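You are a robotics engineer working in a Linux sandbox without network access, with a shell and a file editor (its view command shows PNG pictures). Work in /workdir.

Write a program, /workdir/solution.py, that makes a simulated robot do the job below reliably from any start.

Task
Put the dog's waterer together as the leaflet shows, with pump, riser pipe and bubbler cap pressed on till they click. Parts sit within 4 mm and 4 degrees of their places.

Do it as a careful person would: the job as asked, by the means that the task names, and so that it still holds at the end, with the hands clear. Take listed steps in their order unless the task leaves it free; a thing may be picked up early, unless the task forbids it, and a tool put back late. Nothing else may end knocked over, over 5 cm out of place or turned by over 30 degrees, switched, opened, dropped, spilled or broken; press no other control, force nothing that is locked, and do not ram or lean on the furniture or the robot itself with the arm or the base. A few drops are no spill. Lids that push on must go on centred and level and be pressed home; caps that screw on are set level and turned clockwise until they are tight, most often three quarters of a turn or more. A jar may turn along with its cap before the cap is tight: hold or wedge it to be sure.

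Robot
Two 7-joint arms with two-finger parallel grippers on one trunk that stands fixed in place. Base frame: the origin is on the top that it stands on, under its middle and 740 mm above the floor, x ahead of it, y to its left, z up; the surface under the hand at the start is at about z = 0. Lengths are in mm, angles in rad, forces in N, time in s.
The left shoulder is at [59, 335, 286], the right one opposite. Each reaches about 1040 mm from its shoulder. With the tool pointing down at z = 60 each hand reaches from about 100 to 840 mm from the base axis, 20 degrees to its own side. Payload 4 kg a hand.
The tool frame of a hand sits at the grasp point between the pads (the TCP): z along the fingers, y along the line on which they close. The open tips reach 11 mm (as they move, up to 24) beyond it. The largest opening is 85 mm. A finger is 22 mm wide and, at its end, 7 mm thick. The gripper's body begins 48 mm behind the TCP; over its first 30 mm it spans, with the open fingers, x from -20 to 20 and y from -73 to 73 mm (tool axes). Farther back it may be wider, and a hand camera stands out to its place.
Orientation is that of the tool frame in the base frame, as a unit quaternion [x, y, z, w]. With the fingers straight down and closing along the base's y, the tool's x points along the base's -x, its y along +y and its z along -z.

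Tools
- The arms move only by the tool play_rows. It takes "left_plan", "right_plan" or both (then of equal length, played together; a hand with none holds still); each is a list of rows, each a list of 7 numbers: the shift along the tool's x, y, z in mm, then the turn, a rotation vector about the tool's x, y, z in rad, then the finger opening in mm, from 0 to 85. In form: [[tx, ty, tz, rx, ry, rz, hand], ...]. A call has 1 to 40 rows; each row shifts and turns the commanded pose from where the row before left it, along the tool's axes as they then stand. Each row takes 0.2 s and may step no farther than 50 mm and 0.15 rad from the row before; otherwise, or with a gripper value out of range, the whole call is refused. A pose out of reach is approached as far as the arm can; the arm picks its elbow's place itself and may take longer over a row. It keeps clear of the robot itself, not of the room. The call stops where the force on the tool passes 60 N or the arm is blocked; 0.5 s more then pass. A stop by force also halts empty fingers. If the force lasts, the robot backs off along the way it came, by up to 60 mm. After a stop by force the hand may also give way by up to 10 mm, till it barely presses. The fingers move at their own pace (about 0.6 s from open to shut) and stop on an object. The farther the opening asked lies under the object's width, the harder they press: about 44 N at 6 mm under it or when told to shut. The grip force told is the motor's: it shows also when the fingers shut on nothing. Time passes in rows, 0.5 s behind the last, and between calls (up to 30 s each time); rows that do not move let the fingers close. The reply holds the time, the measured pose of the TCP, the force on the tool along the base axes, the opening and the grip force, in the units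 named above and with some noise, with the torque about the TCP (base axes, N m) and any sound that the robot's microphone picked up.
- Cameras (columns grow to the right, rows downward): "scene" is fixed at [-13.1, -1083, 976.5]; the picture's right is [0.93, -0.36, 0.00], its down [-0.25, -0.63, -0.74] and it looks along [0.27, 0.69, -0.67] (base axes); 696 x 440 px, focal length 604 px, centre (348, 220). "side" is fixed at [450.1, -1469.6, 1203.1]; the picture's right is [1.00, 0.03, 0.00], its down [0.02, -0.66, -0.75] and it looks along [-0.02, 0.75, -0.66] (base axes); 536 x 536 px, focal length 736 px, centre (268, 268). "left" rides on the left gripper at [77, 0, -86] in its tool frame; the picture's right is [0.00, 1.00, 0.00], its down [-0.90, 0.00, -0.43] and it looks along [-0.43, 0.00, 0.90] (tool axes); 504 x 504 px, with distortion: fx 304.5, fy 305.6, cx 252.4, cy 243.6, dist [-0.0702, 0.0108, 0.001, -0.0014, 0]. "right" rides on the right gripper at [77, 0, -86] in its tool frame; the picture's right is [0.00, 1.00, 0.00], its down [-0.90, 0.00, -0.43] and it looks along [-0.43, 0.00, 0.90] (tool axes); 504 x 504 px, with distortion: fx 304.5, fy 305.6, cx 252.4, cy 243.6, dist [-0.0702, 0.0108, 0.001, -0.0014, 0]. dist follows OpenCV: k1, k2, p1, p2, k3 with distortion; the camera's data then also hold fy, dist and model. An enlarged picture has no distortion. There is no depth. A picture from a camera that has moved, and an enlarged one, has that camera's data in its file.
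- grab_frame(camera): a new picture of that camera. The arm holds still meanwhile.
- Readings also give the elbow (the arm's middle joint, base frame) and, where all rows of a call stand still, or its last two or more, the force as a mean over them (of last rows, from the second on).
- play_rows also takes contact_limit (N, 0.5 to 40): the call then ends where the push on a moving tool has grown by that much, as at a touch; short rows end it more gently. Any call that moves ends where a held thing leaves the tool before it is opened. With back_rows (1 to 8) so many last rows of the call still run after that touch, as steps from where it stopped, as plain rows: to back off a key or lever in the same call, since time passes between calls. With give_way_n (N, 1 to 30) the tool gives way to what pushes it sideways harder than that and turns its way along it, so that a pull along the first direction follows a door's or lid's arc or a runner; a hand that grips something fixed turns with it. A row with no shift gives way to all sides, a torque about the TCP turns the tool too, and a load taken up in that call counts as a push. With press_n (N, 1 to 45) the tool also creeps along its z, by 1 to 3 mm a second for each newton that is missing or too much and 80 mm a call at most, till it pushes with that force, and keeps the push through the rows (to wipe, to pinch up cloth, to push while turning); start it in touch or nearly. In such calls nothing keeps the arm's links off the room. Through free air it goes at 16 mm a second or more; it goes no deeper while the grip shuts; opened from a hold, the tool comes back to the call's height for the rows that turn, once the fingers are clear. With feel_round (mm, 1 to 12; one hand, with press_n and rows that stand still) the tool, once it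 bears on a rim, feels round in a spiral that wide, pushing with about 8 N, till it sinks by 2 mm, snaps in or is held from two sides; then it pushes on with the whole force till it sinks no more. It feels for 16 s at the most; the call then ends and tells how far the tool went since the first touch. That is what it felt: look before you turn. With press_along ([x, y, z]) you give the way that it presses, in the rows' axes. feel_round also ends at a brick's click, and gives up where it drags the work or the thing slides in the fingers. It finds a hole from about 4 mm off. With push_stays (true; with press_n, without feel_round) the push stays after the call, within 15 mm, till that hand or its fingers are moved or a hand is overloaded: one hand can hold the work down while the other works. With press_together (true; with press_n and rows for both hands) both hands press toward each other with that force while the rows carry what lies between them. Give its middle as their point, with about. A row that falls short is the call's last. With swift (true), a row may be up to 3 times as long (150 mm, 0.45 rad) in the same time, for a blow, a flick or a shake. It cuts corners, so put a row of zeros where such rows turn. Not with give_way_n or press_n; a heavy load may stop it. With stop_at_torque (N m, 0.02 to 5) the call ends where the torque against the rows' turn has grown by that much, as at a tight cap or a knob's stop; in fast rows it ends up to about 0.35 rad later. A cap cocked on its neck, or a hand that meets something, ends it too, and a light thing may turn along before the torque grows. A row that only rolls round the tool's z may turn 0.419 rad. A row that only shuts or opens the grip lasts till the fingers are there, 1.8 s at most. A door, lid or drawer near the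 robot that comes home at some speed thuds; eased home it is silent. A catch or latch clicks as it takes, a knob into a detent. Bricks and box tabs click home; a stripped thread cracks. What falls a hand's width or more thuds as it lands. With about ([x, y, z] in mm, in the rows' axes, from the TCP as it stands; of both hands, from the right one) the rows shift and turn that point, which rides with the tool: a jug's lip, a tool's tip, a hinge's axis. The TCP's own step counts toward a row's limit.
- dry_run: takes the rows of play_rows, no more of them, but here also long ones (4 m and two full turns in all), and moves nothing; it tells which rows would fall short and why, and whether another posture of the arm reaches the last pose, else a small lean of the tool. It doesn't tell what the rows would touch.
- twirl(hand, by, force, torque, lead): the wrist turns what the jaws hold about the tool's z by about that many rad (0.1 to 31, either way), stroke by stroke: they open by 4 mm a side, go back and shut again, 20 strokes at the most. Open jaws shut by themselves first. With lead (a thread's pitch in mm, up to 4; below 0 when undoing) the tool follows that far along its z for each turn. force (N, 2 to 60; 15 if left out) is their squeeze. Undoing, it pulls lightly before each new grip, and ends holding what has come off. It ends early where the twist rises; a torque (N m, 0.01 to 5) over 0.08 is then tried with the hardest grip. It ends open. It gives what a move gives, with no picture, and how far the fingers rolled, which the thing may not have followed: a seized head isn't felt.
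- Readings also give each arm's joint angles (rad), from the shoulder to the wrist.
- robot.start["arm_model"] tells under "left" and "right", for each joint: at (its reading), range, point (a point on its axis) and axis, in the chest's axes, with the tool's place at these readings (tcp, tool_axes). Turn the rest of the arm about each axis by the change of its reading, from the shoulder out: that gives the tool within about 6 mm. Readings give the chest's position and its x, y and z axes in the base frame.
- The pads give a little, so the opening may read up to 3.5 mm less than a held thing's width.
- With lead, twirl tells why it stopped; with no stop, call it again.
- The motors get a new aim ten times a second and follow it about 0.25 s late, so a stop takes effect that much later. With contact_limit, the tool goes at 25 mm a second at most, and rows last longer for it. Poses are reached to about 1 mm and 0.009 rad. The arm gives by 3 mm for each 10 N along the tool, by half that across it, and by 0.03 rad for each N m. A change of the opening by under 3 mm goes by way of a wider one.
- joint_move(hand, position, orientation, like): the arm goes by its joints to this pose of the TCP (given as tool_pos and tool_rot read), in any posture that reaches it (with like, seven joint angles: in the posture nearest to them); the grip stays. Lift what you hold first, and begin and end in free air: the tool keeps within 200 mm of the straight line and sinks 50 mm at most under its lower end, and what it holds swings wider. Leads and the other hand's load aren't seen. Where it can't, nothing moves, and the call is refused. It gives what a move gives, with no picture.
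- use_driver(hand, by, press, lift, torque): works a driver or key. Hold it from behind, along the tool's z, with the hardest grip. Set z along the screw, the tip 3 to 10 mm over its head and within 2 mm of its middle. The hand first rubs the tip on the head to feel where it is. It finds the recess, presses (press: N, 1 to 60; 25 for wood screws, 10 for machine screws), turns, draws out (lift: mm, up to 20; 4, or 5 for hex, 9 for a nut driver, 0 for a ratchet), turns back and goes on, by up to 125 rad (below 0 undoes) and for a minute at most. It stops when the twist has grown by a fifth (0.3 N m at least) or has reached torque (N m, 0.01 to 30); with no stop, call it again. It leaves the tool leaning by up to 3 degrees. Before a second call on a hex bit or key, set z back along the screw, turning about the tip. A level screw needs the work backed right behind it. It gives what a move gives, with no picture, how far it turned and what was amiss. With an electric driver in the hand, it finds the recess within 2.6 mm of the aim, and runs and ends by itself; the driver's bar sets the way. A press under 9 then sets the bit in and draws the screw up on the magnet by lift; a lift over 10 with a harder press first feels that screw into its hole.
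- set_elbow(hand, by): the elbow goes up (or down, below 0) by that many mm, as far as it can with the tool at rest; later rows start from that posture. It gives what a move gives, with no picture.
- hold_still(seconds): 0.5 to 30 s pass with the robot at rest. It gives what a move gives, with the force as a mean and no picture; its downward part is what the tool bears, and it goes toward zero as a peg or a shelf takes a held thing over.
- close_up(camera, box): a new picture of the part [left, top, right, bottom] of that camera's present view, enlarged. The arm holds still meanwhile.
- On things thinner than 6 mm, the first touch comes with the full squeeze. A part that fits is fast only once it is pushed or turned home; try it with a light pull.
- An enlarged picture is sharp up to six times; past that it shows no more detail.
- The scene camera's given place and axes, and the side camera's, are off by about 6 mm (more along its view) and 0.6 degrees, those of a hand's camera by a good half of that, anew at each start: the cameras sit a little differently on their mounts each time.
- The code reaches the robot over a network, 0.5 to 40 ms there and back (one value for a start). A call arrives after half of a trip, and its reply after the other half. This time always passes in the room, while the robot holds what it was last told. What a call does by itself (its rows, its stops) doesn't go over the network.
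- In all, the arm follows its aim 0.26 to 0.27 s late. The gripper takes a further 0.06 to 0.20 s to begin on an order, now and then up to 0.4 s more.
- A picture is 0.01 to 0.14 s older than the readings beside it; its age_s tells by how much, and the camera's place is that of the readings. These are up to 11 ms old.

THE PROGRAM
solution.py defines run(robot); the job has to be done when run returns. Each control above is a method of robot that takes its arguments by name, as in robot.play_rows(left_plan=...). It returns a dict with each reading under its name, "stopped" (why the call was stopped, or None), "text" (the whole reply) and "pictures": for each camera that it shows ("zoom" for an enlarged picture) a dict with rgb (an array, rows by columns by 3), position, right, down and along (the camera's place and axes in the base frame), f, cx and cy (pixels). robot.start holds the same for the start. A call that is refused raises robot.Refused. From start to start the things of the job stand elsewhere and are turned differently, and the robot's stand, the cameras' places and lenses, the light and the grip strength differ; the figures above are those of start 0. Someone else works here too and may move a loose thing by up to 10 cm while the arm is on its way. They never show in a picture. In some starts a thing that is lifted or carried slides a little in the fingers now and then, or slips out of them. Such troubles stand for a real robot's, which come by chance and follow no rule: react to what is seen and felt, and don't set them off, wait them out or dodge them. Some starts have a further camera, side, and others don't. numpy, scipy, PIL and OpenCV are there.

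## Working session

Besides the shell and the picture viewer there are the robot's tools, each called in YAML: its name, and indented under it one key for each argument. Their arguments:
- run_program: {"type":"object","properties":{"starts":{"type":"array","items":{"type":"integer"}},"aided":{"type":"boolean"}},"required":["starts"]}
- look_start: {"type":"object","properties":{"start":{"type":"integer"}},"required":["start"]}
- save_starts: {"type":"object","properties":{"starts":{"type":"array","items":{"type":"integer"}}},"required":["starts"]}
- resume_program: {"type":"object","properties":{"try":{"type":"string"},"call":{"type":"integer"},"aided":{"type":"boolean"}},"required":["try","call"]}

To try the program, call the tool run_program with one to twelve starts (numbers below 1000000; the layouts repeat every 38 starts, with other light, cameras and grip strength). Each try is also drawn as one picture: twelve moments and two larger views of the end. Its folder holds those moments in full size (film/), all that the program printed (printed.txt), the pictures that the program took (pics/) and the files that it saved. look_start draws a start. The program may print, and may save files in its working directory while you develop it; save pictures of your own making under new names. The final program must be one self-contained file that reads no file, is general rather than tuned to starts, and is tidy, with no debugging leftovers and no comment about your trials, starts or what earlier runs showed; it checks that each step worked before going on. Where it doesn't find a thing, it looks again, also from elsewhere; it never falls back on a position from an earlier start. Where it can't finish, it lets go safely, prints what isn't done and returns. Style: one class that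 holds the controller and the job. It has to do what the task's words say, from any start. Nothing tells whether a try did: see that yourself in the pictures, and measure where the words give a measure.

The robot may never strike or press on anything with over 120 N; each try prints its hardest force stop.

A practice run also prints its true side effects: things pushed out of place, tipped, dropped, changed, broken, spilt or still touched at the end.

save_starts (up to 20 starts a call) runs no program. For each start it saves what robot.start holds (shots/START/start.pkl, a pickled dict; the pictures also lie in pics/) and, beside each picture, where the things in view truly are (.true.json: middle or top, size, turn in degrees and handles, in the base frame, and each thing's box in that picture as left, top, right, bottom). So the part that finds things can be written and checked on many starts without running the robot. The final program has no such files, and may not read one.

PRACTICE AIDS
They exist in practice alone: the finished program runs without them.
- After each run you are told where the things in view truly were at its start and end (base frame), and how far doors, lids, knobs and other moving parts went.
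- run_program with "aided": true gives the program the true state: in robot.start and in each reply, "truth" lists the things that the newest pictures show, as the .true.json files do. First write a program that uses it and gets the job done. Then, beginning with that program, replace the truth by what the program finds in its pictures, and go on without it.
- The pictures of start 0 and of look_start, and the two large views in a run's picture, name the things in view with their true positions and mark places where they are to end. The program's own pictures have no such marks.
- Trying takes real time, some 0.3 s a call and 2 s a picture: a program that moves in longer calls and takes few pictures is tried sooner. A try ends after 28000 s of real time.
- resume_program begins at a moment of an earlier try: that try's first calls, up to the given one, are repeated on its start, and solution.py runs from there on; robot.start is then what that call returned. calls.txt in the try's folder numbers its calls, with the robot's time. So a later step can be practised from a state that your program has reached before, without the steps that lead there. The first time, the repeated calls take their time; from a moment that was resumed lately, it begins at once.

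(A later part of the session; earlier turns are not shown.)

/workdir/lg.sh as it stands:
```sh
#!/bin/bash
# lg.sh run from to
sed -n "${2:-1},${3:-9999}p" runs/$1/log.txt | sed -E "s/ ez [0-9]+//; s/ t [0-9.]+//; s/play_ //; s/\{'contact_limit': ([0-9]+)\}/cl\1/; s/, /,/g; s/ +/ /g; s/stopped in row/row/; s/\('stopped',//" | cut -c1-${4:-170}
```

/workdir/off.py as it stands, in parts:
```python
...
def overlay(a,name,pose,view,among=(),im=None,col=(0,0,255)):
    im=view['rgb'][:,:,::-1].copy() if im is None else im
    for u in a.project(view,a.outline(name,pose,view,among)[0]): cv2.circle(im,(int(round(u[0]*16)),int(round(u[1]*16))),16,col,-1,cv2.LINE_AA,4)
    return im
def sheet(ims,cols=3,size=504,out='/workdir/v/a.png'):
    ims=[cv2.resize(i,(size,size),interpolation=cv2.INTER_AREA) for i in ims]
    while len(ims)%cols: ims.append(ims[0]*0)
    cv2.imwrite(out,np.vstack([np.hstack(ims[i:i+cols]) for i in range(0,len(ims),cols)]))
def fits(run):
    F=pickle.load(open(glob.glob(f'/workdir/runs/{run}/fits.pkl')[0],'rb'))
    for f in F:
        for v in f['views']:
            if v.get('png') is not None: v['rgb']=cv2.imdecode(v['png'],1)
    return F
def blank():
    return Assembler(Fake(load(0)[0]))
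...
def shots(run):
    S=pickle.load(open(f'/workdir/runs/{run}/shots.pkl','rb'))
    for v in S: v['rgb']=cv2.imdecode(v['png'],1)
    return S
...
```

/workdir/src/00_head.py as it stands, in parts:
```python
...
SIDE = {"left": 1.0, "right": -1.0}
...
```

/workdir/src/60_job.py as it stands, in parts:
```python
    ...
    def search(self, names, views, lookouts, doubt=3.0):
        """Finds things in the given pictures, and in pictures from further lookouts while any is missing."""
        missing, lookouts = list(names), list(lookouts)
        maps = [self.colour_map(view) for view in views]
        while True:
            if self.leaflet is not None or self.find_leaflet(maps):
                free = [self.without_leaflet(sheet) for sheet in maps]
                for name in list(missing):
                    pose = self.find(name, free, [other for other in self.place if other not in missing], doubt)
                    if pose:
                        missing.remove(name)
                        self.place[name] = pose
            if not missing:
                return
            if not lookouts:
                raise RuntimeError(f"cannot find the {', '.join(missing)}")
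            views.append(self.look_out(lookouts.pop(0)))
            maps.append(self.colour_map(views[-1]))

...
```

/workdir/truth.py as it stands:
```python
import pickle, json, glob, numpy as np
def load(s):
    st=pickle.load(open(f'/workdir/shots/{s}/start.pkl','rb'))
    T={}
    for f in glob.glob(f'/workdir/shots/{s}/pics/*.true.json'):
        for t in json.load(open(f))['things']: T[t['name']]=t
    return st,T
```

```bash
cd /workdir && n=$(grep -n "calls 120 135" runs/028_start110/log.txt | head -1 | cut -d: -f1); ./lg.sh 028_start110 $n $((n+42)) 200
```

```text
PRINT pipe found ([382,-103,43],44) true ([381,-103,43],44) calls 120 135
136 joint r 1 [368.3,-94.6,164.4] F [-0.1,-0.2,-1.0] op 85.3 0.0 
137 r 2 [368.3,-94.7,164.4] F [-0.07,0.0,0.0] op 31.7 0.0 
 fit#14 pipe right mid [ 382.38 -103.28 42.67] moved [0.27 0.19 0. ] tilt 44.3 q 0.98 true [381.0,-103.0,43.0] tilt 44
140 r 3 [368.6,-93.7,122.3] F [0.4,0.4,-0.5] op 31.7 0.1 
141 r 11 cl5 [368.7,-94.2,70.7] F [-0.2,0.0,0.8] op 31.7 0.1 
 fit#15 pipe right mid [ 382.18 -103.2 42.67] moved [-0.2 0.07 0. ] tilt 44.3 q 0.99 true [381.0,-103.0,43.0] tilt 44
144 r 1 [368.4,-93.8,69.3] F [0.7,0.0,-0.3] op 31.7 0.1 
145 r 2 [368.3,-93.7,69.4] F [-0.14,-0.04,0.07] op 13.5 25.7 
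146 r 7 [368.2,-93.8,158.2] F [0.1,0.6,-0.2] op 13.5 25.9 
 fit#16 pipe right mid [ 382.82 -103.03 131.03] moved [ 0.67 -0.2 0.14] tilt 44.7 q 0.86 true [382.0,-103.0,131.0] tilt 45
151 joint r 1 [215.7,77.2,259.0] F [0.4,-0.2,0.4] op 13.5 25.5 
152 joint r 1 [216.5,77.3,168.7] F [0.0,0.0,0.3] op 13.5 25.3 
153 r 5 [215.0,76.3,94.8] F [-0.6,0.9,0.7] op 13.5 25.5 
154 r 13 cl3 [215.9,77.3,68.7] F [-0.3,0.1,0.9] op 13.5 25.2 ['row 13 (right hand): TOUCH; t')]
155 r 2 [216.5,78.3,68.7] F [0.05,-0.03,0.32] op 31.7 0.1 
156 r 8 [217.7,76.4,186.0] F [-0.5,-0.3,-0.8] op 31.7 0.0 
157 r 2 [217.2,76.8,185.9] F [0.27,-0.05,0.01] op 84.9 0.1 
158 joint r 1 [349.8,-400.3,289.8] F [0.0,0.2,-0.2] op 84.9 0.1 
159 joint l 1 [209.7,78.7,161.6] F [0.0,0.3,0.6] op 85.2 0.1 
160 l 2 [209.7,78.8,161.2] F [-0.03,0.12,0.16] op 32.4 0.1 
 fit#17 pipe left mid [210.96 80.42 38. ] moved [1.15 0.64 0. ] tilt 0.0 q 0.47 true [210.0,80.0,38.0] tilt 0
PRINT The pipe: it is not where it was seen.
163 l 4 [208.5,78.9,184.9] F [-0.2,-0.6,-0.3] op 32.4 0.0 
164 l 2 [208.6,78.9,184.7] F [-0.1,-0.13,0.12] op 85.4 0.0 
RECOVER pipe [210.0,80.0,38.0] 0
166 joint l 1 [183.9,63.9,290.3] F [0.9,0.0,-0.7] op 85.4 0.0 
 shot 6
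169 joint l 1 [188.2,67.3,179.6] F [0.5,0.5,0.8] op 84.9 0.0 
170 l 3 [222.9,8.0,181.1] F [-0.6,-0.5,-0.2] op 85.2 0.1 
 shot 7
175 l 5 [154.5,128.1,178.2] F [-0.2,0.4,0.4] op 85.2 0.0 
 shot 8
 identify pipe 0.42 (array([210.6 , 80.42, 39.45]),array([0.,0.,1.]))
180 joint l 1 [329.5,299.5,300.0] F [-0.2,0.6,0.4] op 85.2 0.2 
181 joint r 1 [80.3,-6.5,179.8] F [-0.2,-0.1,-0.6] op 84.9 0.1 
182 r 3 [70.0,-74.9,179.9] F [0.1,0.5,0.0] op 84.9 0.1 
 shot 9
187 r 5 [91.4,62.8,178.1] F [0.3,0.5,-0.5] op 84.9 0.0 
 shot 10
 identify pipe 0.39 (array([ 67.37,-19.33, 23.34]),array([ 0.86,-0. ,-0.51]))
192 joint r 1 [349.8,-400.2,289.7] F [-0.3,-0.7,0.2] op 84.9 0.1 
193 joint l 1 [340.6,1.6,226.0] F [-0.1,0.3,0.2] op 85.2 0.0 
```

```bash
cd /workdir && n=$(grep -n "calls 114 140" runs/028_start112/log.txt | head -1 | cut -d: -f1); ./lg.sh 028_start112 $((n-1)) $((n+22)) 220;  n=$(grep -n "calls 158 185" runs/028_start112/log.txt | head -1 | cut -d: -f1); ./lg.sh 028_start112 $((n-1)) $((n+22)) 220
```

```text
 fit#20 pipe right mid [374.21 -59.89 76.25] moved [-0.06 0. 0.05] tilt 0.0 q 0.08 true [426.0,-50.0,17.0] tilt 94
PRINT pipe found ([426,-50,18],94) true ([426,-50,17],94) calls 114 140
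141 joint r 1 [350.2,-400.0,290.5] F [0.3,-0.1,-0.5] op 84.8 0.0 
142 joint l 1 [420.5,-53.3,129.4] F [-0.5,-0.7,0.1] op 85.1 0.1 
143 l 2 [420.2,-53.0,130.4] F [-0.03,-0.06,-0.04] op 52.5 0.0 
 fit#21 pipe left mid [426.3 -49.86 17.6 ] moved [0.02 0. 0. ] tilt 94.2 q 0.95 true [426.0,-50.0,17.0] tilt 94
146 l 1 [419.3,-52.8,109.5] F [0.2,0.3,-1.0] op 52.5 0.0 
147 l 15 cl5 [420.7,-52.7,35.7] F [0.2,0.2,-0.3] op 52.5 0.1 
 fit#22 pipe left mid [426.43 -49.89 17.6 ] moved [ 0.13 -0.03 0. ] tilt 94.2 q 0.99 true [426.0,-50.0,17.0] tilt 94
150 l 1 [420.7,-52.7,36.1] F [0.6,-1.5,0.1] op 52.5 0.0 
151 l 1 [420.3,-52.2,34.7] F [-0.8,0.7,0.5] op 52.5 0.0 
152 l 1 [420.1,-53.5,35.6] F [0.5,0.6,-0.2] op 52.5 0.0 
153 l 1 [419.8,-53.3,34.6] F [1.1,0.0,0.1] op 52.5 0.2 
154 l 2 [422.1,-55.6,41.1] F [1.47,-1.96,5.9] op 18.3 37.5 
155 l 5 cl8 [414.9,-62.4,51.3] F [0.6,0.0,0.5] op 0.0 29.6 ['row 5 (left hand): the held thing left the tool; the commanded pose is now the measured one')]
PRINT The pipe: the left hand was stopped: row 5 (left hand): the held thing left the tool; the commanded pose is now the measured one.
156 l 2 [414.8,-62.4,51.3] F [-0.22,0.22,-0.13] op 35.9 0.1 
157 l 9 [415.5,-61.7,187.5] F [-0.7,0.6,0.2] op 35.9 0.1 
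158 l 2 [415.0,-61.5,186.5] F [-0.08,-0.12,-0.23] op 85.5 0.0 
RECOVER pipe [426.0,-60.0,17.0] 94
160 joint l 1 [330.1,299.9,300.5] F [1.5,0.0,-0.2] op 85.5 0.1 
161 joint r 1 [402.2,-35.5,290.2] F [-0.4,-0.9,-1.0] op 84.8 0.0 
 shot 8
164 joint r 1 [423.8,-28.1,225.5] F [-0.2,-0.3,0.5] op 84.8 0.1 
 identify pipe 0.72 (array([426.01,-59.97, 17.26]),array([ 0.67, 0.74,-0.07]))
PRINT pipe found ([426,-60,17],94) true ([426,-60,17],94) calls 158 185
186 joint r 1 [421.3,-60.3,129.9] F [0.2,-0.1,1.1] op 84.8 0.0 
187 r 2 [420.9,-60.6,129.6] F [-0.12,-0.13,0.22] op 52.1 0.0 
 fit#23 pipe right mid [426.15 -60.19 17.26] moved [ 0.14 -0.22 0. ] tilt 94.1 q 0.94 true [426.0,-60.0,17.0] tilt 94
190 r 1 [421.5,-59.1,110.7] F [-0.6,0.0,-0.5] op 52.1 0.1 
191 r 16 cl5 [419.0,-63.6,33.1] F [-0.7,-0.4,-0.3] op 52.1 0.0 
 fit#24 pipe right mid [426.26 -59.91 17.26] moved [0.11 0.29 0. ] tilt 94.1 q 0.92 true [426.0,-60.0,17.0] tilt 94
194 r 1 [421.7,-61.7,34.8] F [0.7,-0.2,0.6] op 52.1 0.0 
195 r 1 [420.3,-60.7,34.6] F [0.1,0.3,0.1] op 52.1 0.0 
196 r 1 [420.9,-59.6,33.6] F [-0.2,0.4,0.7] op 52.1 0.1 
197 r 1 [421.8,-60.2,34.5] F [0.1,0.7,0.4] op 52.1 0.0 
198 r 2 [422.6,-59.6,39.2] F [-0.81,-1.48,5.37] op 16.6 37.5 [('heard','pop')]
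199 r 5 cl8 [415.3,-72.6,54.6] F [0.9,0.4,0.9] op 13.6 37.5 
200 r 6 [415.2,-71.8,123.7] F [0.1,0.1,0.6] op 13.0 37.7 
 fit#25 pipe right mid [417.23 -70.91 107.71] moved [-2.19 0.24 1.89] tilt 94.4 q 0.2 true [415.0,-72.0,101.0] tilt 132
 fit#26 pipe right mid [413.19 -71.54 115.27] moved [-6.23 -0.39 9.29] tilt 94.2 q 0.28 true [415.0,-72.0,101.0] tilt 132
 fit#27 pipe right mid [413.15 -71.32 115.71] moved [-0.03 0.22 0.62] tilt 94.4 q 0.29 true [415.0,-72.0,101.0] tilt 132
 fit#28 pipe right mid [417.72 -70.85 124.81] moved [0.6 0.66 4.26] tilt 71.9 q 0.36 true [415.0,-72.0,101.0] tilt 132
 fit#29 pipe right mid [417.11 -70.44 125.98] moved [-0.2 0.47 0.25] tilt 70.4 q 0.34 true [415.0,-72.0,101.0] tilt 132
205 joint r 1 [531.3,-281.6,226.2] F [0.4,-0.3,-0.6] op 13.0 37.9 
206 joint r 1 [531.6,-280.8,136.0] F [0.4,-0.8,-1.0] op 13.0 37.6 
207 r 5 [531.6,-280.7,61.0] F [1.2,-0.2,-0.1] op 13.0 38.0 
208 r 13 cl3 [531.5,-280.9,57.0] F [-0.4,0.8,-0.1] op 13.0 37.9 ['row 4 (right hand): TOUCH; th')]
```

```bash
cd /workdir && export OMP_NUM_THREADS=1 && python -c "
from off import *
F=fits('028_start112'); G=fits('028_start110'); a=blank()
ims=[]
for FF,i,k,m in ((F,21,0,0),(F,22,0,0),(F,24,0,0),(G,17,0,0),(G,17,0,1)):
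    f=FF[i]; a.mount=f['mount']; v=f['views'][k]
    ims.append(overlay(a,f['name'],f['result'],v,f['kw'].get('among',())) if m else v['rgb'][:,:,::-1].copy())
ims.append(shots('028_start110')[7]['rgb'][:,:,::-1].copy())
sheet(ims)
"
```

```text
(no output)
```

View /workdir/v/a.png

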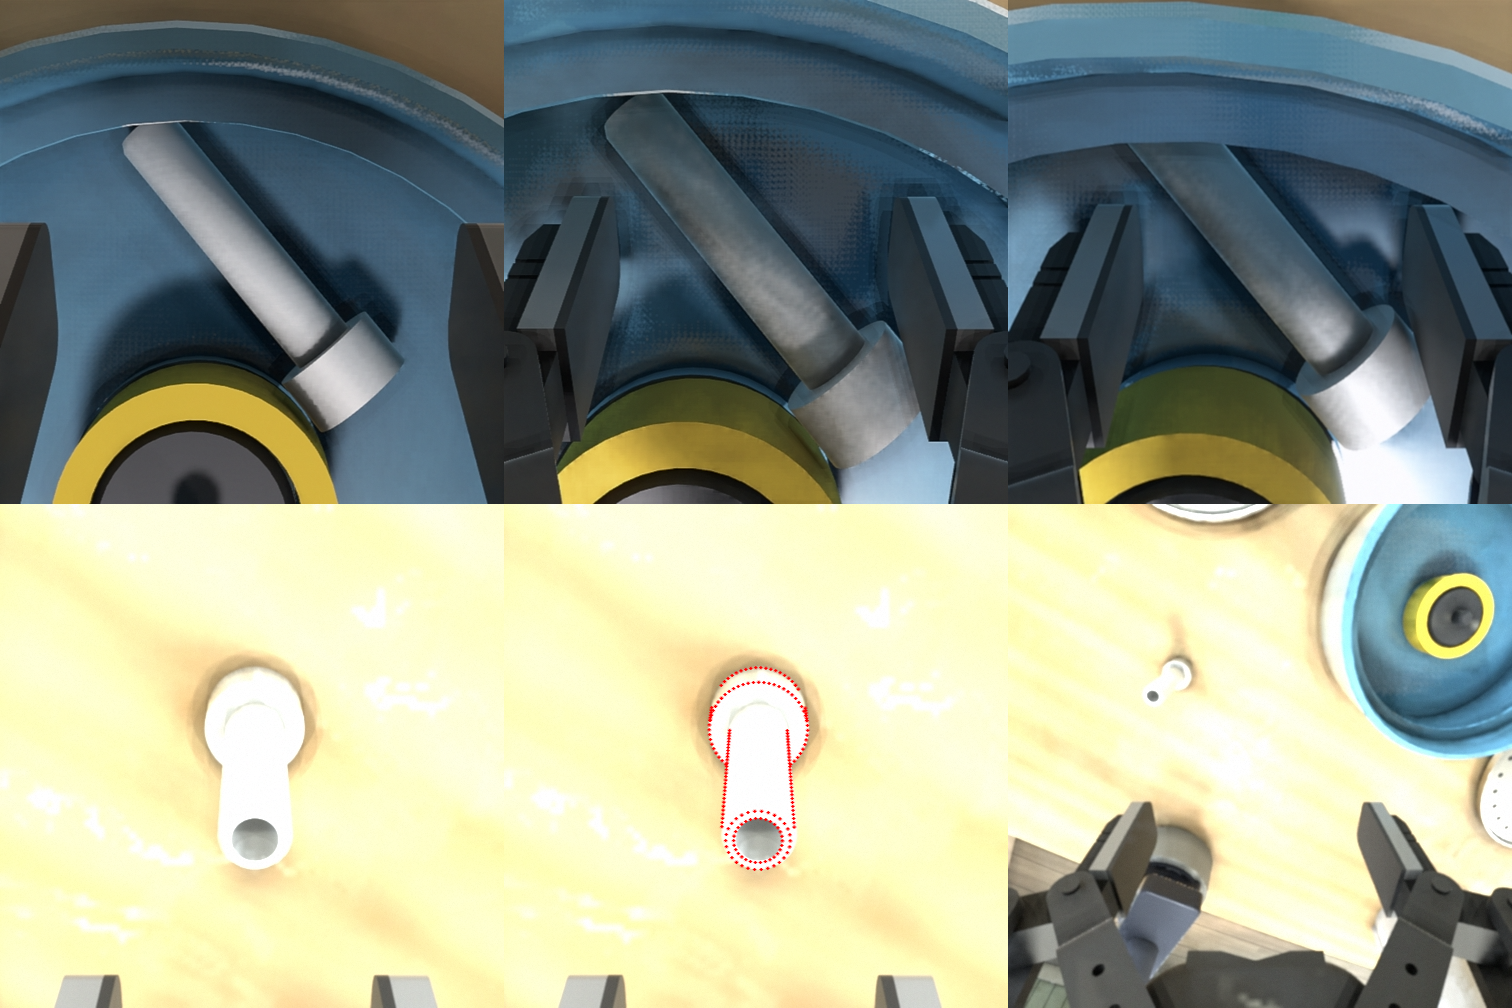

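save_starts:
  starts: [200,201,202,203,204,205,206,207,208,209,210,211,212,213,214,215,216,217,218,219]

```text
shots/200: start.pkl, pics/000_scene.true.json, pics/000_right.true.json, pics/000_left.true.json, pics/000_side.true.json
shots/201: start.pkl, pics/000_scene.true.json, pics/000_right.true.json, pics/000_left.true.json, pics/000_side.true.json
shots/202: start.pkl, pics/000_scene.true.json, pics/000_right.true.json, pics/000_left.true.json, pics/000_side.true.json
shots/203: start.pkl, pics/000_scene.true.json, pics/000_right.true.json, pics/000_left.true.json, pics/000_side.true.json
shots/204: start.pkl, pics/000_scene.true.json, pics/000_right.true.json, pics/000_left.true.json, pics/000_side.true.json
shots/205: start.pkl, pics/000_scene.true.json, pics/000_right.true.json, pics/000_left.true.json, pics/000_side.true.json
shots/206: start.pkl, pics/000_scene.true.json, pics/000_right.true.json, pics/000_left.true.json, pics/000_side.true.json
shots/207: start.pkl, pics/000_scene.true.json, pics/000_right.true.json, pics/000_left.true.json, pics/000_side.true.json
shots/208: start.pkl, pics/000_scene.true.json, pics/000_right.true.json, pics/000_left.true.json, pics/000_side.true.json
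shots/209: start.pkl, pics/000_scene.true.json, pics/000_right.true.json, pics/000_left.true.json, pics/000_side.true.json
shots/210: start.pkl, pics/000_scene.true.json, pics/000_right.true.json, pics/000_left.true.json, pics/000_side.true.json
shots/211: start.pkl, pics/000_scene.true.json, pics/000_right.true.json, pics/000_left.true.json, pics/000_side.true.json
shots/212: start.pkl, pics/000_scene.true.json, pics/000_right.true.json, pics/000_left.true.json, pics/000_side.true.json
shots/213: start.pkl, pics/000_scene.true.json, pics/000_right.true.json, pics/000_left.true.json, pics/000_side.true.json
shots/214: start.pkl, pics/000_scene.true.json, pics/000_right.true.json, pics/000_left.true.json, pics/000_side.true.json
shots/215: start.pkl, pics/000_scene.true.json, pics/000_right.true.json, pics/000_left.true.json, pics/000_side.true.json
shots/216: start.pkl, pics/000_scene.true.json, pics/000_right.true.json, pics/000_left.true.json, pics/000_side.true.json
shots/217: start.pkl, pics/000_scene.true.json, pics/000_right.true.json, pics/000_left.true.json, pics/000_side.true.json
shots/218: start.pkl, pics/000_scene.true.json, pics/000_right.true.json, pics/000_left.true.json, pics/000_side.true.json
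shots/219: start.pkl, pics/000_scene.true.json, pics/000_right.true.json, pics/000_left.true.json, pics/000_side.true.json
```

save_starts:
  starts: [220,221,222,223,224,225,226,227,228,229,230,231,232,233,234,235,236,237,238,239]

```text
shots/220: start.pkl, pics/000_scene.true.json, pics/000_right.true.json, pics/000_left.true.json, pics/000_side.true.json
shots/221: start.pkl, pics/000_scene.true.json, pics/000_right.true.json, pics/000_left.true.json, pics/000_side.true.json
shots/222: start.pkl, pics/000_scene.true.json, pics/000_right.true.json, pics/000_left.true.json, pics/000_side.true.json
shots/223: start.pkl, pics/000_scene.true.json, pics/000_right.true.json, pics/000_left.true.json, pics/000_side.true.json
shots/224: start.pkl, pics/000_scene.true.json, pics/000_right.true.json, pics/000_left.true.json, pics/000_side.true.json
shots/225: start.pkl, pics/000_scene.true.json, pics/000_right.true.json, pics/000_left.true.json, pics/000_side.true.json
shots/226: start.pkl, pics/000_scene.true.json, pics/000_right.true.json, pics/000_left.true.json, pics/000_side.true.json
shots/227: start.pkl, pics/000_scene.true.json, pics/000_right.true.json, pics/000_left.true.json, pics/000_side.true.json
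shots/228: start.pkl, pics/000_scene.true.json, pics/000_right.true.json, pics/000_left.true.json, pics/000_side.true.json
shots/229: start.pkl, pics/000_scene.true.json, pics/000_right.true.json, pics/000_left.true.json, pics/000_side.true.json
shots/230: start.pkl, pics/000_scene.true.json, pics/000_right.true.json, pics/000_left.true.json, pics/000_side.true.json
shots/231: start.pkl, pics/000_scene.true.json, pics/000_right.true.json, pics/000_left.true.json, pics/000_side.true.json
shots/232: start.pkl, pics/000_scene.true.json, pics/000_right.true.json, pics/000_left.true.json, pics/000_side.true.json
shots/233: start.pkl, pics/000_scene.true.json, pics/000_right.true.json, pics/000_left.true.json, pics/000_side.true.json
shots/234: start.pkl, pics/000_scene.true.json, pics/000_right.true.json, pics/000_left.true.json, pics/000_side.true.json
shots/235: start.pkl, pics/000_scene.true.json, pics/000_right.true.json, pics/000_left.true.json, pics/000_side.true.json
shots/236: start.pkl, pics/000_scene.true.json, pics/000_right.true.json, pics/000_left.true.json, pics/000_side.true.json
shots/237: start.pkl, pics/000_scene.true.json, pics/000_right.true.json, pics/000_left.true.json, pics/000_side.true.json
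shots/238: start.pkl, pics/000_scene.true.json, pics/000_right.true.json, pics/000_left.true.json, pics/000_side.true.json
shots/239: start.pkl, pics/000_scene.true.json, pics/000_right.true.json, pics/000_left.true.json, pics/000_side.true.json
```

save_starts:
  starts: [240,241,242,243,244,245,246,247,248,249,250,251,252,253,254,255,256,257,258,259]

```text
shots/240: start.pkl, pics/000_scene.true.json, pics/000_right.true.json, pics/000_left.true.json, pics/000_side.true.json
shots/241: start.pkl, pics/000_scene.true.json, pics/000_right.true.json, pics/000_left.true.json, pics/000_side.true.json
shots/242: start.pkl, pics/000_scene.true.json, pics/000_right.true.json, pics/000_left.true.json, pics/000_side.true.json
shots/243: start.pkl, pics/000_scene.true.json, pics/000_right.true.json, pics/000_left.true.json, pics/000_side.true.json
shots/244: start.pkl, pics/000_scene.true.json, pics/000_right.true.json, pics/000_left.true.json, pics/000_side.true.json
shots/245: start.pkl, pics/000_scene.true.json, pics/000_right.true.json, pics/000_left.true.json, pics/000_side.true.json
shots/246: start.pkl, pics/000_scene.true.json, pics/000_right.true.json, pics/000_left.true.json, pics/000_side.true.json
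shots/247: start.pkl, pics/000_scene.true.json, pics/000_right.true.json, pics/000_left.true.json, pics/000_side.true.json
shots/248: start.pkl, pics/000_scene.true.json, pics/000_right.true.json, pics/000_left.true.json, pics/000_side.true.json
shots/249: start.pkl, pics/000_scene.true.json, pics/000_right.true.json, pics/000_left.true.json, pics/000_side.true.json
shots/250: start.pkl, pics/000_scene.true.json, pics/000_right.true.json, pics/000_left.true.json, pics/000_side.true.json
shots/251: start.pkl, pics/000_scene.true.json, pics/000_right.true.json, pics/000_left.true.json, pics/000_side.true.json
shots/252: start.pkl, pics/000_scene.true.json, pics/000_right.true.json, pics/000_left.true.json, pics/000_side.true.json
shots/253: start.pkl, pics/000_scene.true.json, pics/000_right.true.json, pics/000_left.true.json, pics/000_side.true.json
shots/254: start.pkl, pics/000_scene.true.json, pics/000_right.true.json, pics/000_left.true.json, pics/000_side.true.json
shots/255: start.pkl, pics/000_scene.true.json, pics/000_right.true.json, pics/000_left.true.json, pics/000_side.true.json
shots/256: start.pkl, pics/000_scene.true.json, pics/000_right.true.json, pics/000_left.true.json, pics/000_side.true.json
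shots/257: start.pkl, pics/000_scene.true.json, pics/000_right.true.json, pics/000_left.true.json, pics/000_side.true.json
shots/258: start.pkl, pics/000_scene.true.json, pics/000_right.true.json, pics/000_left.true.json, pics/000_side.true.json
shots/259: start.pkl, pics/000_scene.true.json, pics/000_right.true.json, pics/000_left.true.json, pics/000_side.true.json
```

save_starts:
  starts: [260,261,262,263,264,265,266,267,268,269,270,271,272,273,274,275,276,277,278,110]

```text
shots/260: start.pkl, pics/000_scene.true.json, pics/000_right.true.json, pics/000_left.true.json, pics/000_side.true.json
shots/261: start.pkl, pics/000_scene.true.json, pics/000_right.true.json, pics/000_left.true.json, pics/000_side.true.json
shots/262: start.pkl, pics/000_scene.true.json, pics/000_right.true.json, pics/000_left.true.json, pics/000_side.true.json
shots/263: start.pkl, pics/000_scene.true.json, pics/000_right.true.json, pics/000_left.true.json, pics/000_side.true.json
shots/264: start.pkl, pics/000_scene.true.json, pics/000_right.true.json, pics/000_left.true.json, pics/000_side.true.json
shots/265: start.pkl, pics/000_scene.true.json, pics/000_right.true.json, pics/000_left.true.json, pics/000_side.true.json
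shots/266: start.pkl, pics/000_scene.true.json, pics/000_right.true.json, pics/000_left.true.json, pics/000_side.true.json
shots/267: start.pkl, pics/000_scene.true.json, pics/000_right.true.json, pics/000_left.true.json, pics/000_side.true.json
shots/268: start.pkl, pics/000_scene.true.json, pics/000_right.true.json, pics/000_left.true.json, pics/000_side.true.json
shots/269: start.pkl, pics/000_scene.true.json, pics/000_right.true.json, pics/000_left.true.json, pics/000_side.true.json
shots/270: start.pkl, pics/000_scene.true.json, pics/000_right.true.json, pics/000_left.true.json, pics/000_side.true.json
shots/271: start.pkl, pics/000_scene.true.json, pics/000_right.true.json, pics/000_left.true.json, pics/000_side.true.json
shots/272: start.pkl, pics/000_scene.true.json, pics/000_right.true.json, pics/000_left.true.json, pics/000_side.true.json
shots/273: start.pkl, pics/000_scene.true.json, pics/000_right.true.json, pics/000_left.true.json, pics/000_side.true.json
shots/274: start.pkl, pics/000_scene.true.json, pics/000_right.true.json, pics/000_left.true.json, pics/000_side.true.json
shots/275: start.pkl, pics/000_scene.true.json, pics/000_right.true.json, pics/000_left.true.json, pics/000_side.true.json
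shots/276: start.pkl, pics/000_scene.true.json, pics/000_right.true.json, pics/000_left.true.json, pics/000_side.true.json
shots/277: start.pkl, pics/000_scene.true.json, pics/000_right.true.json, pics/000_left.true.json, pics/000_side.true.json
shots/278: start.pkl, pics/000_scene.true.json, pics/000_right.true.json, pics/000_left.true.json, pics/000_side.true.json
shots/110: start.pkl, pics/000_scene.true.json, pics/000_right.true.json, pics/000_left.true.json, pics/000_side.true.json
```

```bash
cd /workdir && export OMP_NUM_THREADS=1 && cat > t22.py <<'E'
from off import *
import os
R=[]
for d in sorted(glob.glob('shots/*'),key=lambda d:int(d.split('/')[1])):
    s=int(d.split('/')[1]); st=pickle.load(open(d+'/start.pkl','rb'))
    for h in SIDE:
        im=np.asarray(st['pictures'][h]['rgb']).astype(float); c=im[120:300,100:400].reshape(-1,3)
        w=c[(c[:,0]>=c[:,1]-8)&(c[:,1]>c[:,2]+6)]
        m=np.median(w,axis=0) if len(w)>500 else np.zeros(3)
        g=im.mean(axis=2); noise=np.median(np.abs(cv2.Laplacian(g,-1)[120:300,100:400]))
        R.append((s,h,m,noise,im))
pickle.dump([r[:4] for r in R],open('expo.pkl','wb'))
R.sort(key=lambda r:r[2].sum())
f=lambda r:f"{r[0]}{r[1][0]}{r[2].astype(int).tolist()}".replace(' ','')
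print(len(R)); print('dark',*map(f,R[:10])); print('bright',*map(f,R[::-1][:26]))
print(np.percentile([r[2][1] for r in R],[5,25,50,75,90,95]))
N=sorted(R,key=lambda r:-r[3]); print('noise',[(r[0],r[1][0],round(r[3],1)) for r in N[:8]],np.median([r[3] for r in R]))
C=sorted(R[3:],key=lambda r:np.log(r[2][0]/r[2][2])); print('cast',*map(f,C[:5]),*map(f,C[-5:]))
ims=[]
for r in R[::-1][:8]+R[:4]:
    i=r[4][:,:,::-1].astype(np.uint8).copy(); cv2.putText(i,f(r),(5,25),0,.8,(0,0,255),2); ims.append(i)
sheet(ims,4,380)
E
python t22.py
```

```text
236
dark 6l[109,89,60] 257r[99,93,70] 13l[108,92,68] 35r[110,96,72] 276l[121,94,64] 23l[108,98,75] 261l[115,95,72] 252r[121,99,68] 271r[116,100,72] 14r[119,101,72]
bright 110l[254,241,178] 204l[244,214,161] 277l[224,203,184] 218l[207,206,193] 217l[214,201,189] 16l[204,200,188] 227l[200,198,186] 21l[201,191,181] 240l[220,194,148] 274l[233,191,137] 248l[187,190,179] 3r[223,192,140] 27l[202,186,166] 275l[188,174,164] 273l[192,172,154] 253l[179,173,159] 249l[179,168,159] 210l[190,169,143] 200r[204,168,124] 22r[200,167,126] 262l[194,168,129] 227r[209,167,115] 239l[174,163,152] 202l[180,167,131] 10l[188,166,122] 1r[192,166,116]
[101.75 117.   130.   144.   166.   187.  ]
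noise [(206, 'l', np.float64(4.7)), (28, 'l', np.float64(4.0)), (244, 'l', np.float64(4.0)), (20, 'l', np.float64(4.0)), (248, 'l', np.float64(4.0)), (277, 'l', np.float64(4.0)), (16, 'l', np.float64(3.7)), (27, 'l', np.float64(3.7))] 2.3333333333333712
cast 248l[187,190,179] 218l[207,206,193] 227l[200,198,186] 237l[162,158,150] 16l[204,200,188] 4r[165,128,85] 204r[199,153,101] 245l[141,106,71] 230r[149,113,74] 217r[187,141,91]
```

View /workdir/v/a.png

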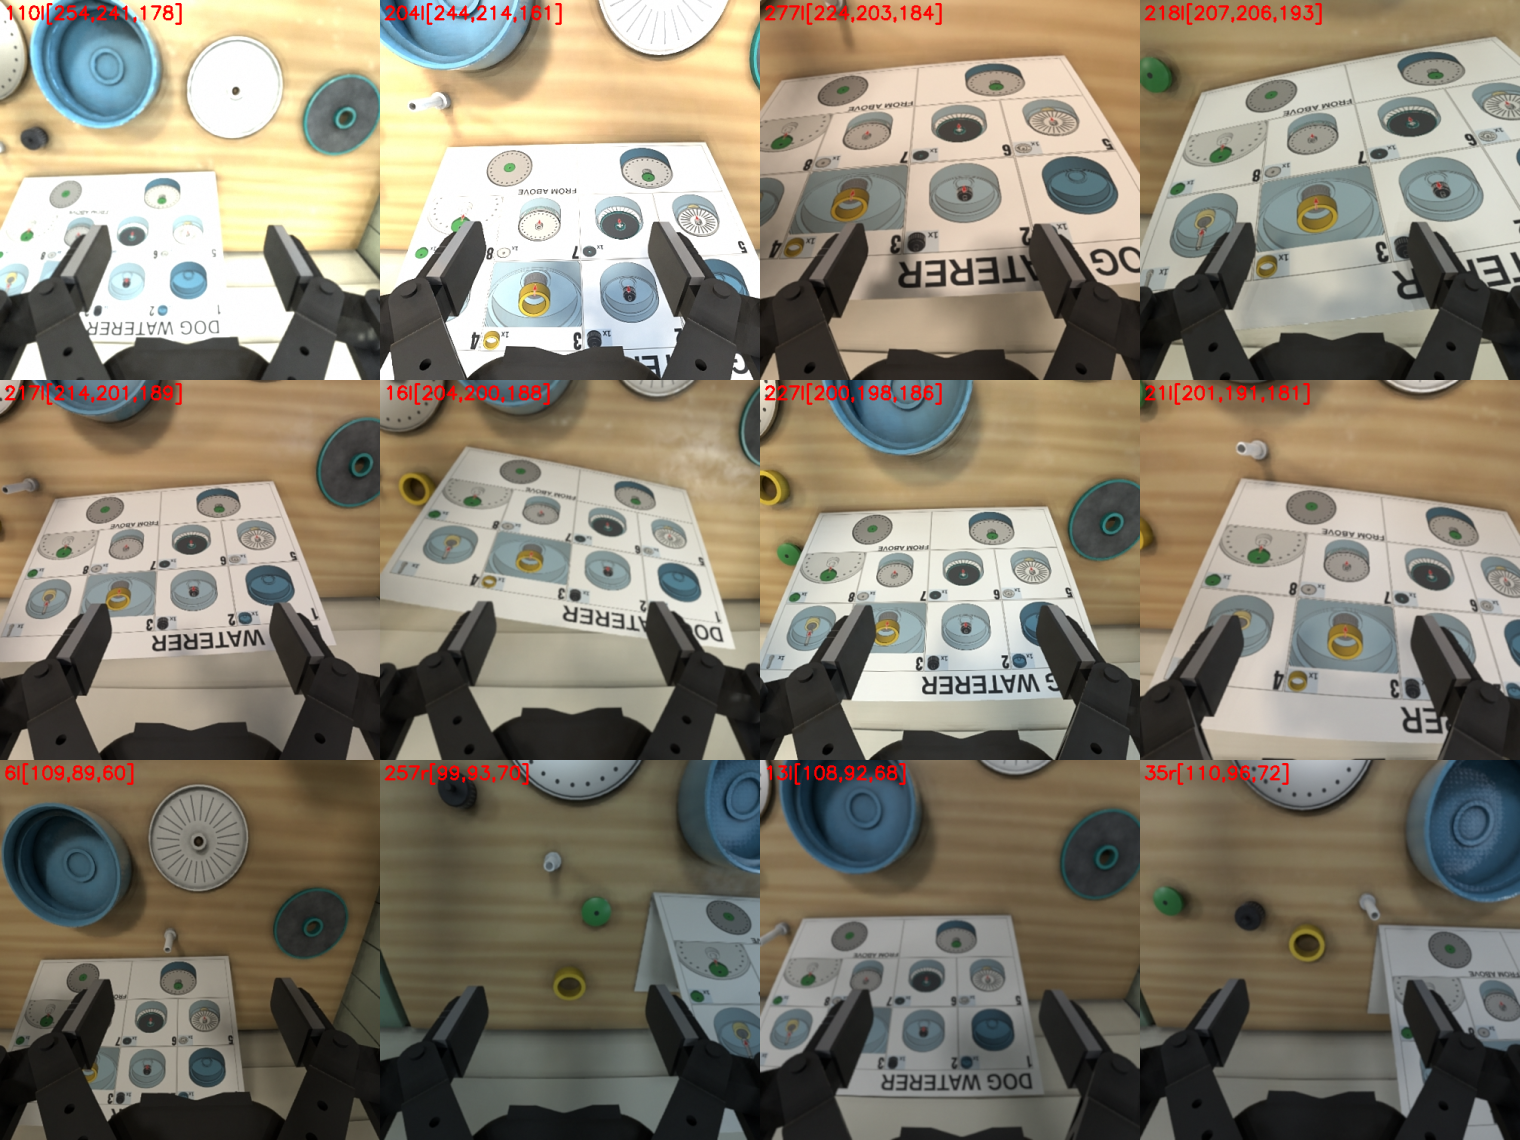

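```bash
cd /workdir && n=$(grep -n "calls 182 208" runs/028_start109/log.txt | head -1 | cut -d: -f1); ./lg.sh 028_start109 $((n)) $((n+6)) 220;  n=$(grep -n "calls 214 229" runs/028_start109/log.txt | head -1 | cut -d: -f1); ./lg.sh 028_start109 $((n)) $((n+16)) 220; n=$(grep -n "calls 246 262" runs/028_start109/log.txt | head -1 | cut -d: -f1); ./lg.sh 028_start109 $((n)) $((n+6)) 220; grep -E "identify" runs/028_start109/log.txt | head -8 | cut -c1-120
```

```text
PRINT pipe found ([350,-145,18],94) true ([350,-145,17],94) calls 182 208
209 joint r 1 [351.7,-144.5,170.0] F [0.1,-0.6,-0.2] op 85.0 0.1 
210 r 2 [351.8,-144.4,170.1] F [-0.02,0.03,-0.01] op 0.1 30.5 
211 r 32 cl2 [350.2,-144.8,48.9] F [0.0,-0.5,0.8] op 0.1 30.6 ['row 32 (right hand): TOUCH; t')]
212 r 9 cl12 [369.6,-160.0,50.3] F [-1.2,1.2,5.7] op 0.1 30.8 
213 r 9 [368.2,-159.6,174.1] F [1.0,-0.5,-0.7] op 0.1 31.0 
214 r 2 [368.8,-160.2,174.1] F [-0.16,-0.12,0.08] op 84.7 0.0 
PRINT pipe found ([359,-151,19],94) true ([359,-151,17],94) calls 214 229
230 joint r 1 [349.9,-400.6,290.1] F [0.7,0.0,-0.4] op 84.7 0.0 
231 joint l 1 [363.1,-147.7,125.4] F [-0.9,-0.6,0.4] op 84.9 0.1 
232 l 2 [363.3,-147.6,125.5] F [0.2,0.13,-0.28] op 84.9 0.0 
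 fit#16 pipe left mid [ 358.06 -151.29 19.18] moved [-0.86 -0.78 0. ] tilt 94.1 q 0.87 true [359.0,-151.0,17.0] tilt 94
235 l 1 [364.4,-147.8,110.7] F [0.7,-0.3,0.4] op 84.9 0.0 
236 l 17 cl5 [363.2,-149.2,29.5] F [-0.5,-0.2,0.3] op 84.9 0.1 
 fit#17 pipe left mid [ 358.21 -151.12 19.18] moved [0.14 0.16 0. ] tilt 94.1 q 0.9 true [359.0,-151.0,17.0] tilt 94
239 l 1 [362.4,-148.6,30.9] F [0.3,-0.1,-0.1] op 84.9 0.0 
240 l 1 [362.3,-148.5,30.7] F [-0.9,-0.4,0.1] op 84.9 0.0 
241 l 1 [363.0,-148.0,29.8] F [-0.1,0.1,0.0] op 84.9 0.1 
242 l 2 [367.5,-147.1,37.7] F [2.73,2.07,6.06] op 41.7 39.2 ['row 2 (left hand): the held thing left the tool; the commanded pose is now the measured one')]
243 l 7 [364.0,-147.0,118.0] F [0.1,0.2,0.7] op 26.3 39.9 [('heard','pop')]
PRINT The pipe: it is not between the fingers.
244 l 2 [363.8,-146.9,116.6] F [-0.03,-0.1,-0.02] op 59.7 0.1 
245 l 7 [364.1,-145.4,207.5] F [0.2,-0.9,-0.2] op 59.7 0.0 
246 l 2 [363.7,-146.3,207.5] F [0.27,0.14,0.05] op 85.1 0.0 
PRINT pipe found ([349,-166,17],94) true ([350,-167,17],94) calls 246 262
263 joint r 1 [388.3,-133.2,160.8] F [0.0,1.0,-0.5] op 84.7 0.1 
264 r 2 [388.8,-133.5,160.7] F [-0.16,0.19,0.11] op 0.0 30.4 
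265 r 32 cl2 [357.5,-160.7,47.0] F [0.6,0.4,0.8] op 0.0 30.4 ['row 32 (right hand): TOUCH; t')]
266 r 9 cl12 [360.5,-138.7,48.3] F [-3.7,-5.4,5.6] op 0.0 30.2 
267 r 9 [394.7,-108.8,163.6] F [0.8,-0.6,0.0] op 0.0 30.3 
268 r 2 [394.7,-108.8,163.5] F [0.15,-0.01,-0.02] op 85.3 0.0 
    identify pipe 0.32 (array([ 398.98, -170.94,   46.16]), array([-0.14, -0.26,  0.95]))
    identify pipe 0.41 (array([ 378.32, -180.24,   48.66]), array([ 0.39, -0.03,  0.92]))
    identify pipe 0.23 (array([454.21, -64.56,  97.44]), array([ 0.8 , -0.39, -0.46]))
    identify pipe 0.73 (array([ 393.67, -181.07,   45.78]), array([ 0., -0.,  1.]))
    identify pipe 0.33 (array([ 360.73, -159.26,   46.02]), array([-0.53,  0.1 ,  0.84]))
    identify pipe 0.79 (array([ 349.85, -145.19,   17.73]), array([-0.85,  0.52, -0.07]))
    identify pipe 0.76 (array([ 358.92, -150.51,   19.18]), array([-0.82,  0.56, -0.07]))
    identify pipe 0.83 (array([ 349.46, -166.46,   17.22]), array([-0.78,  0.62, -0.07]))
```

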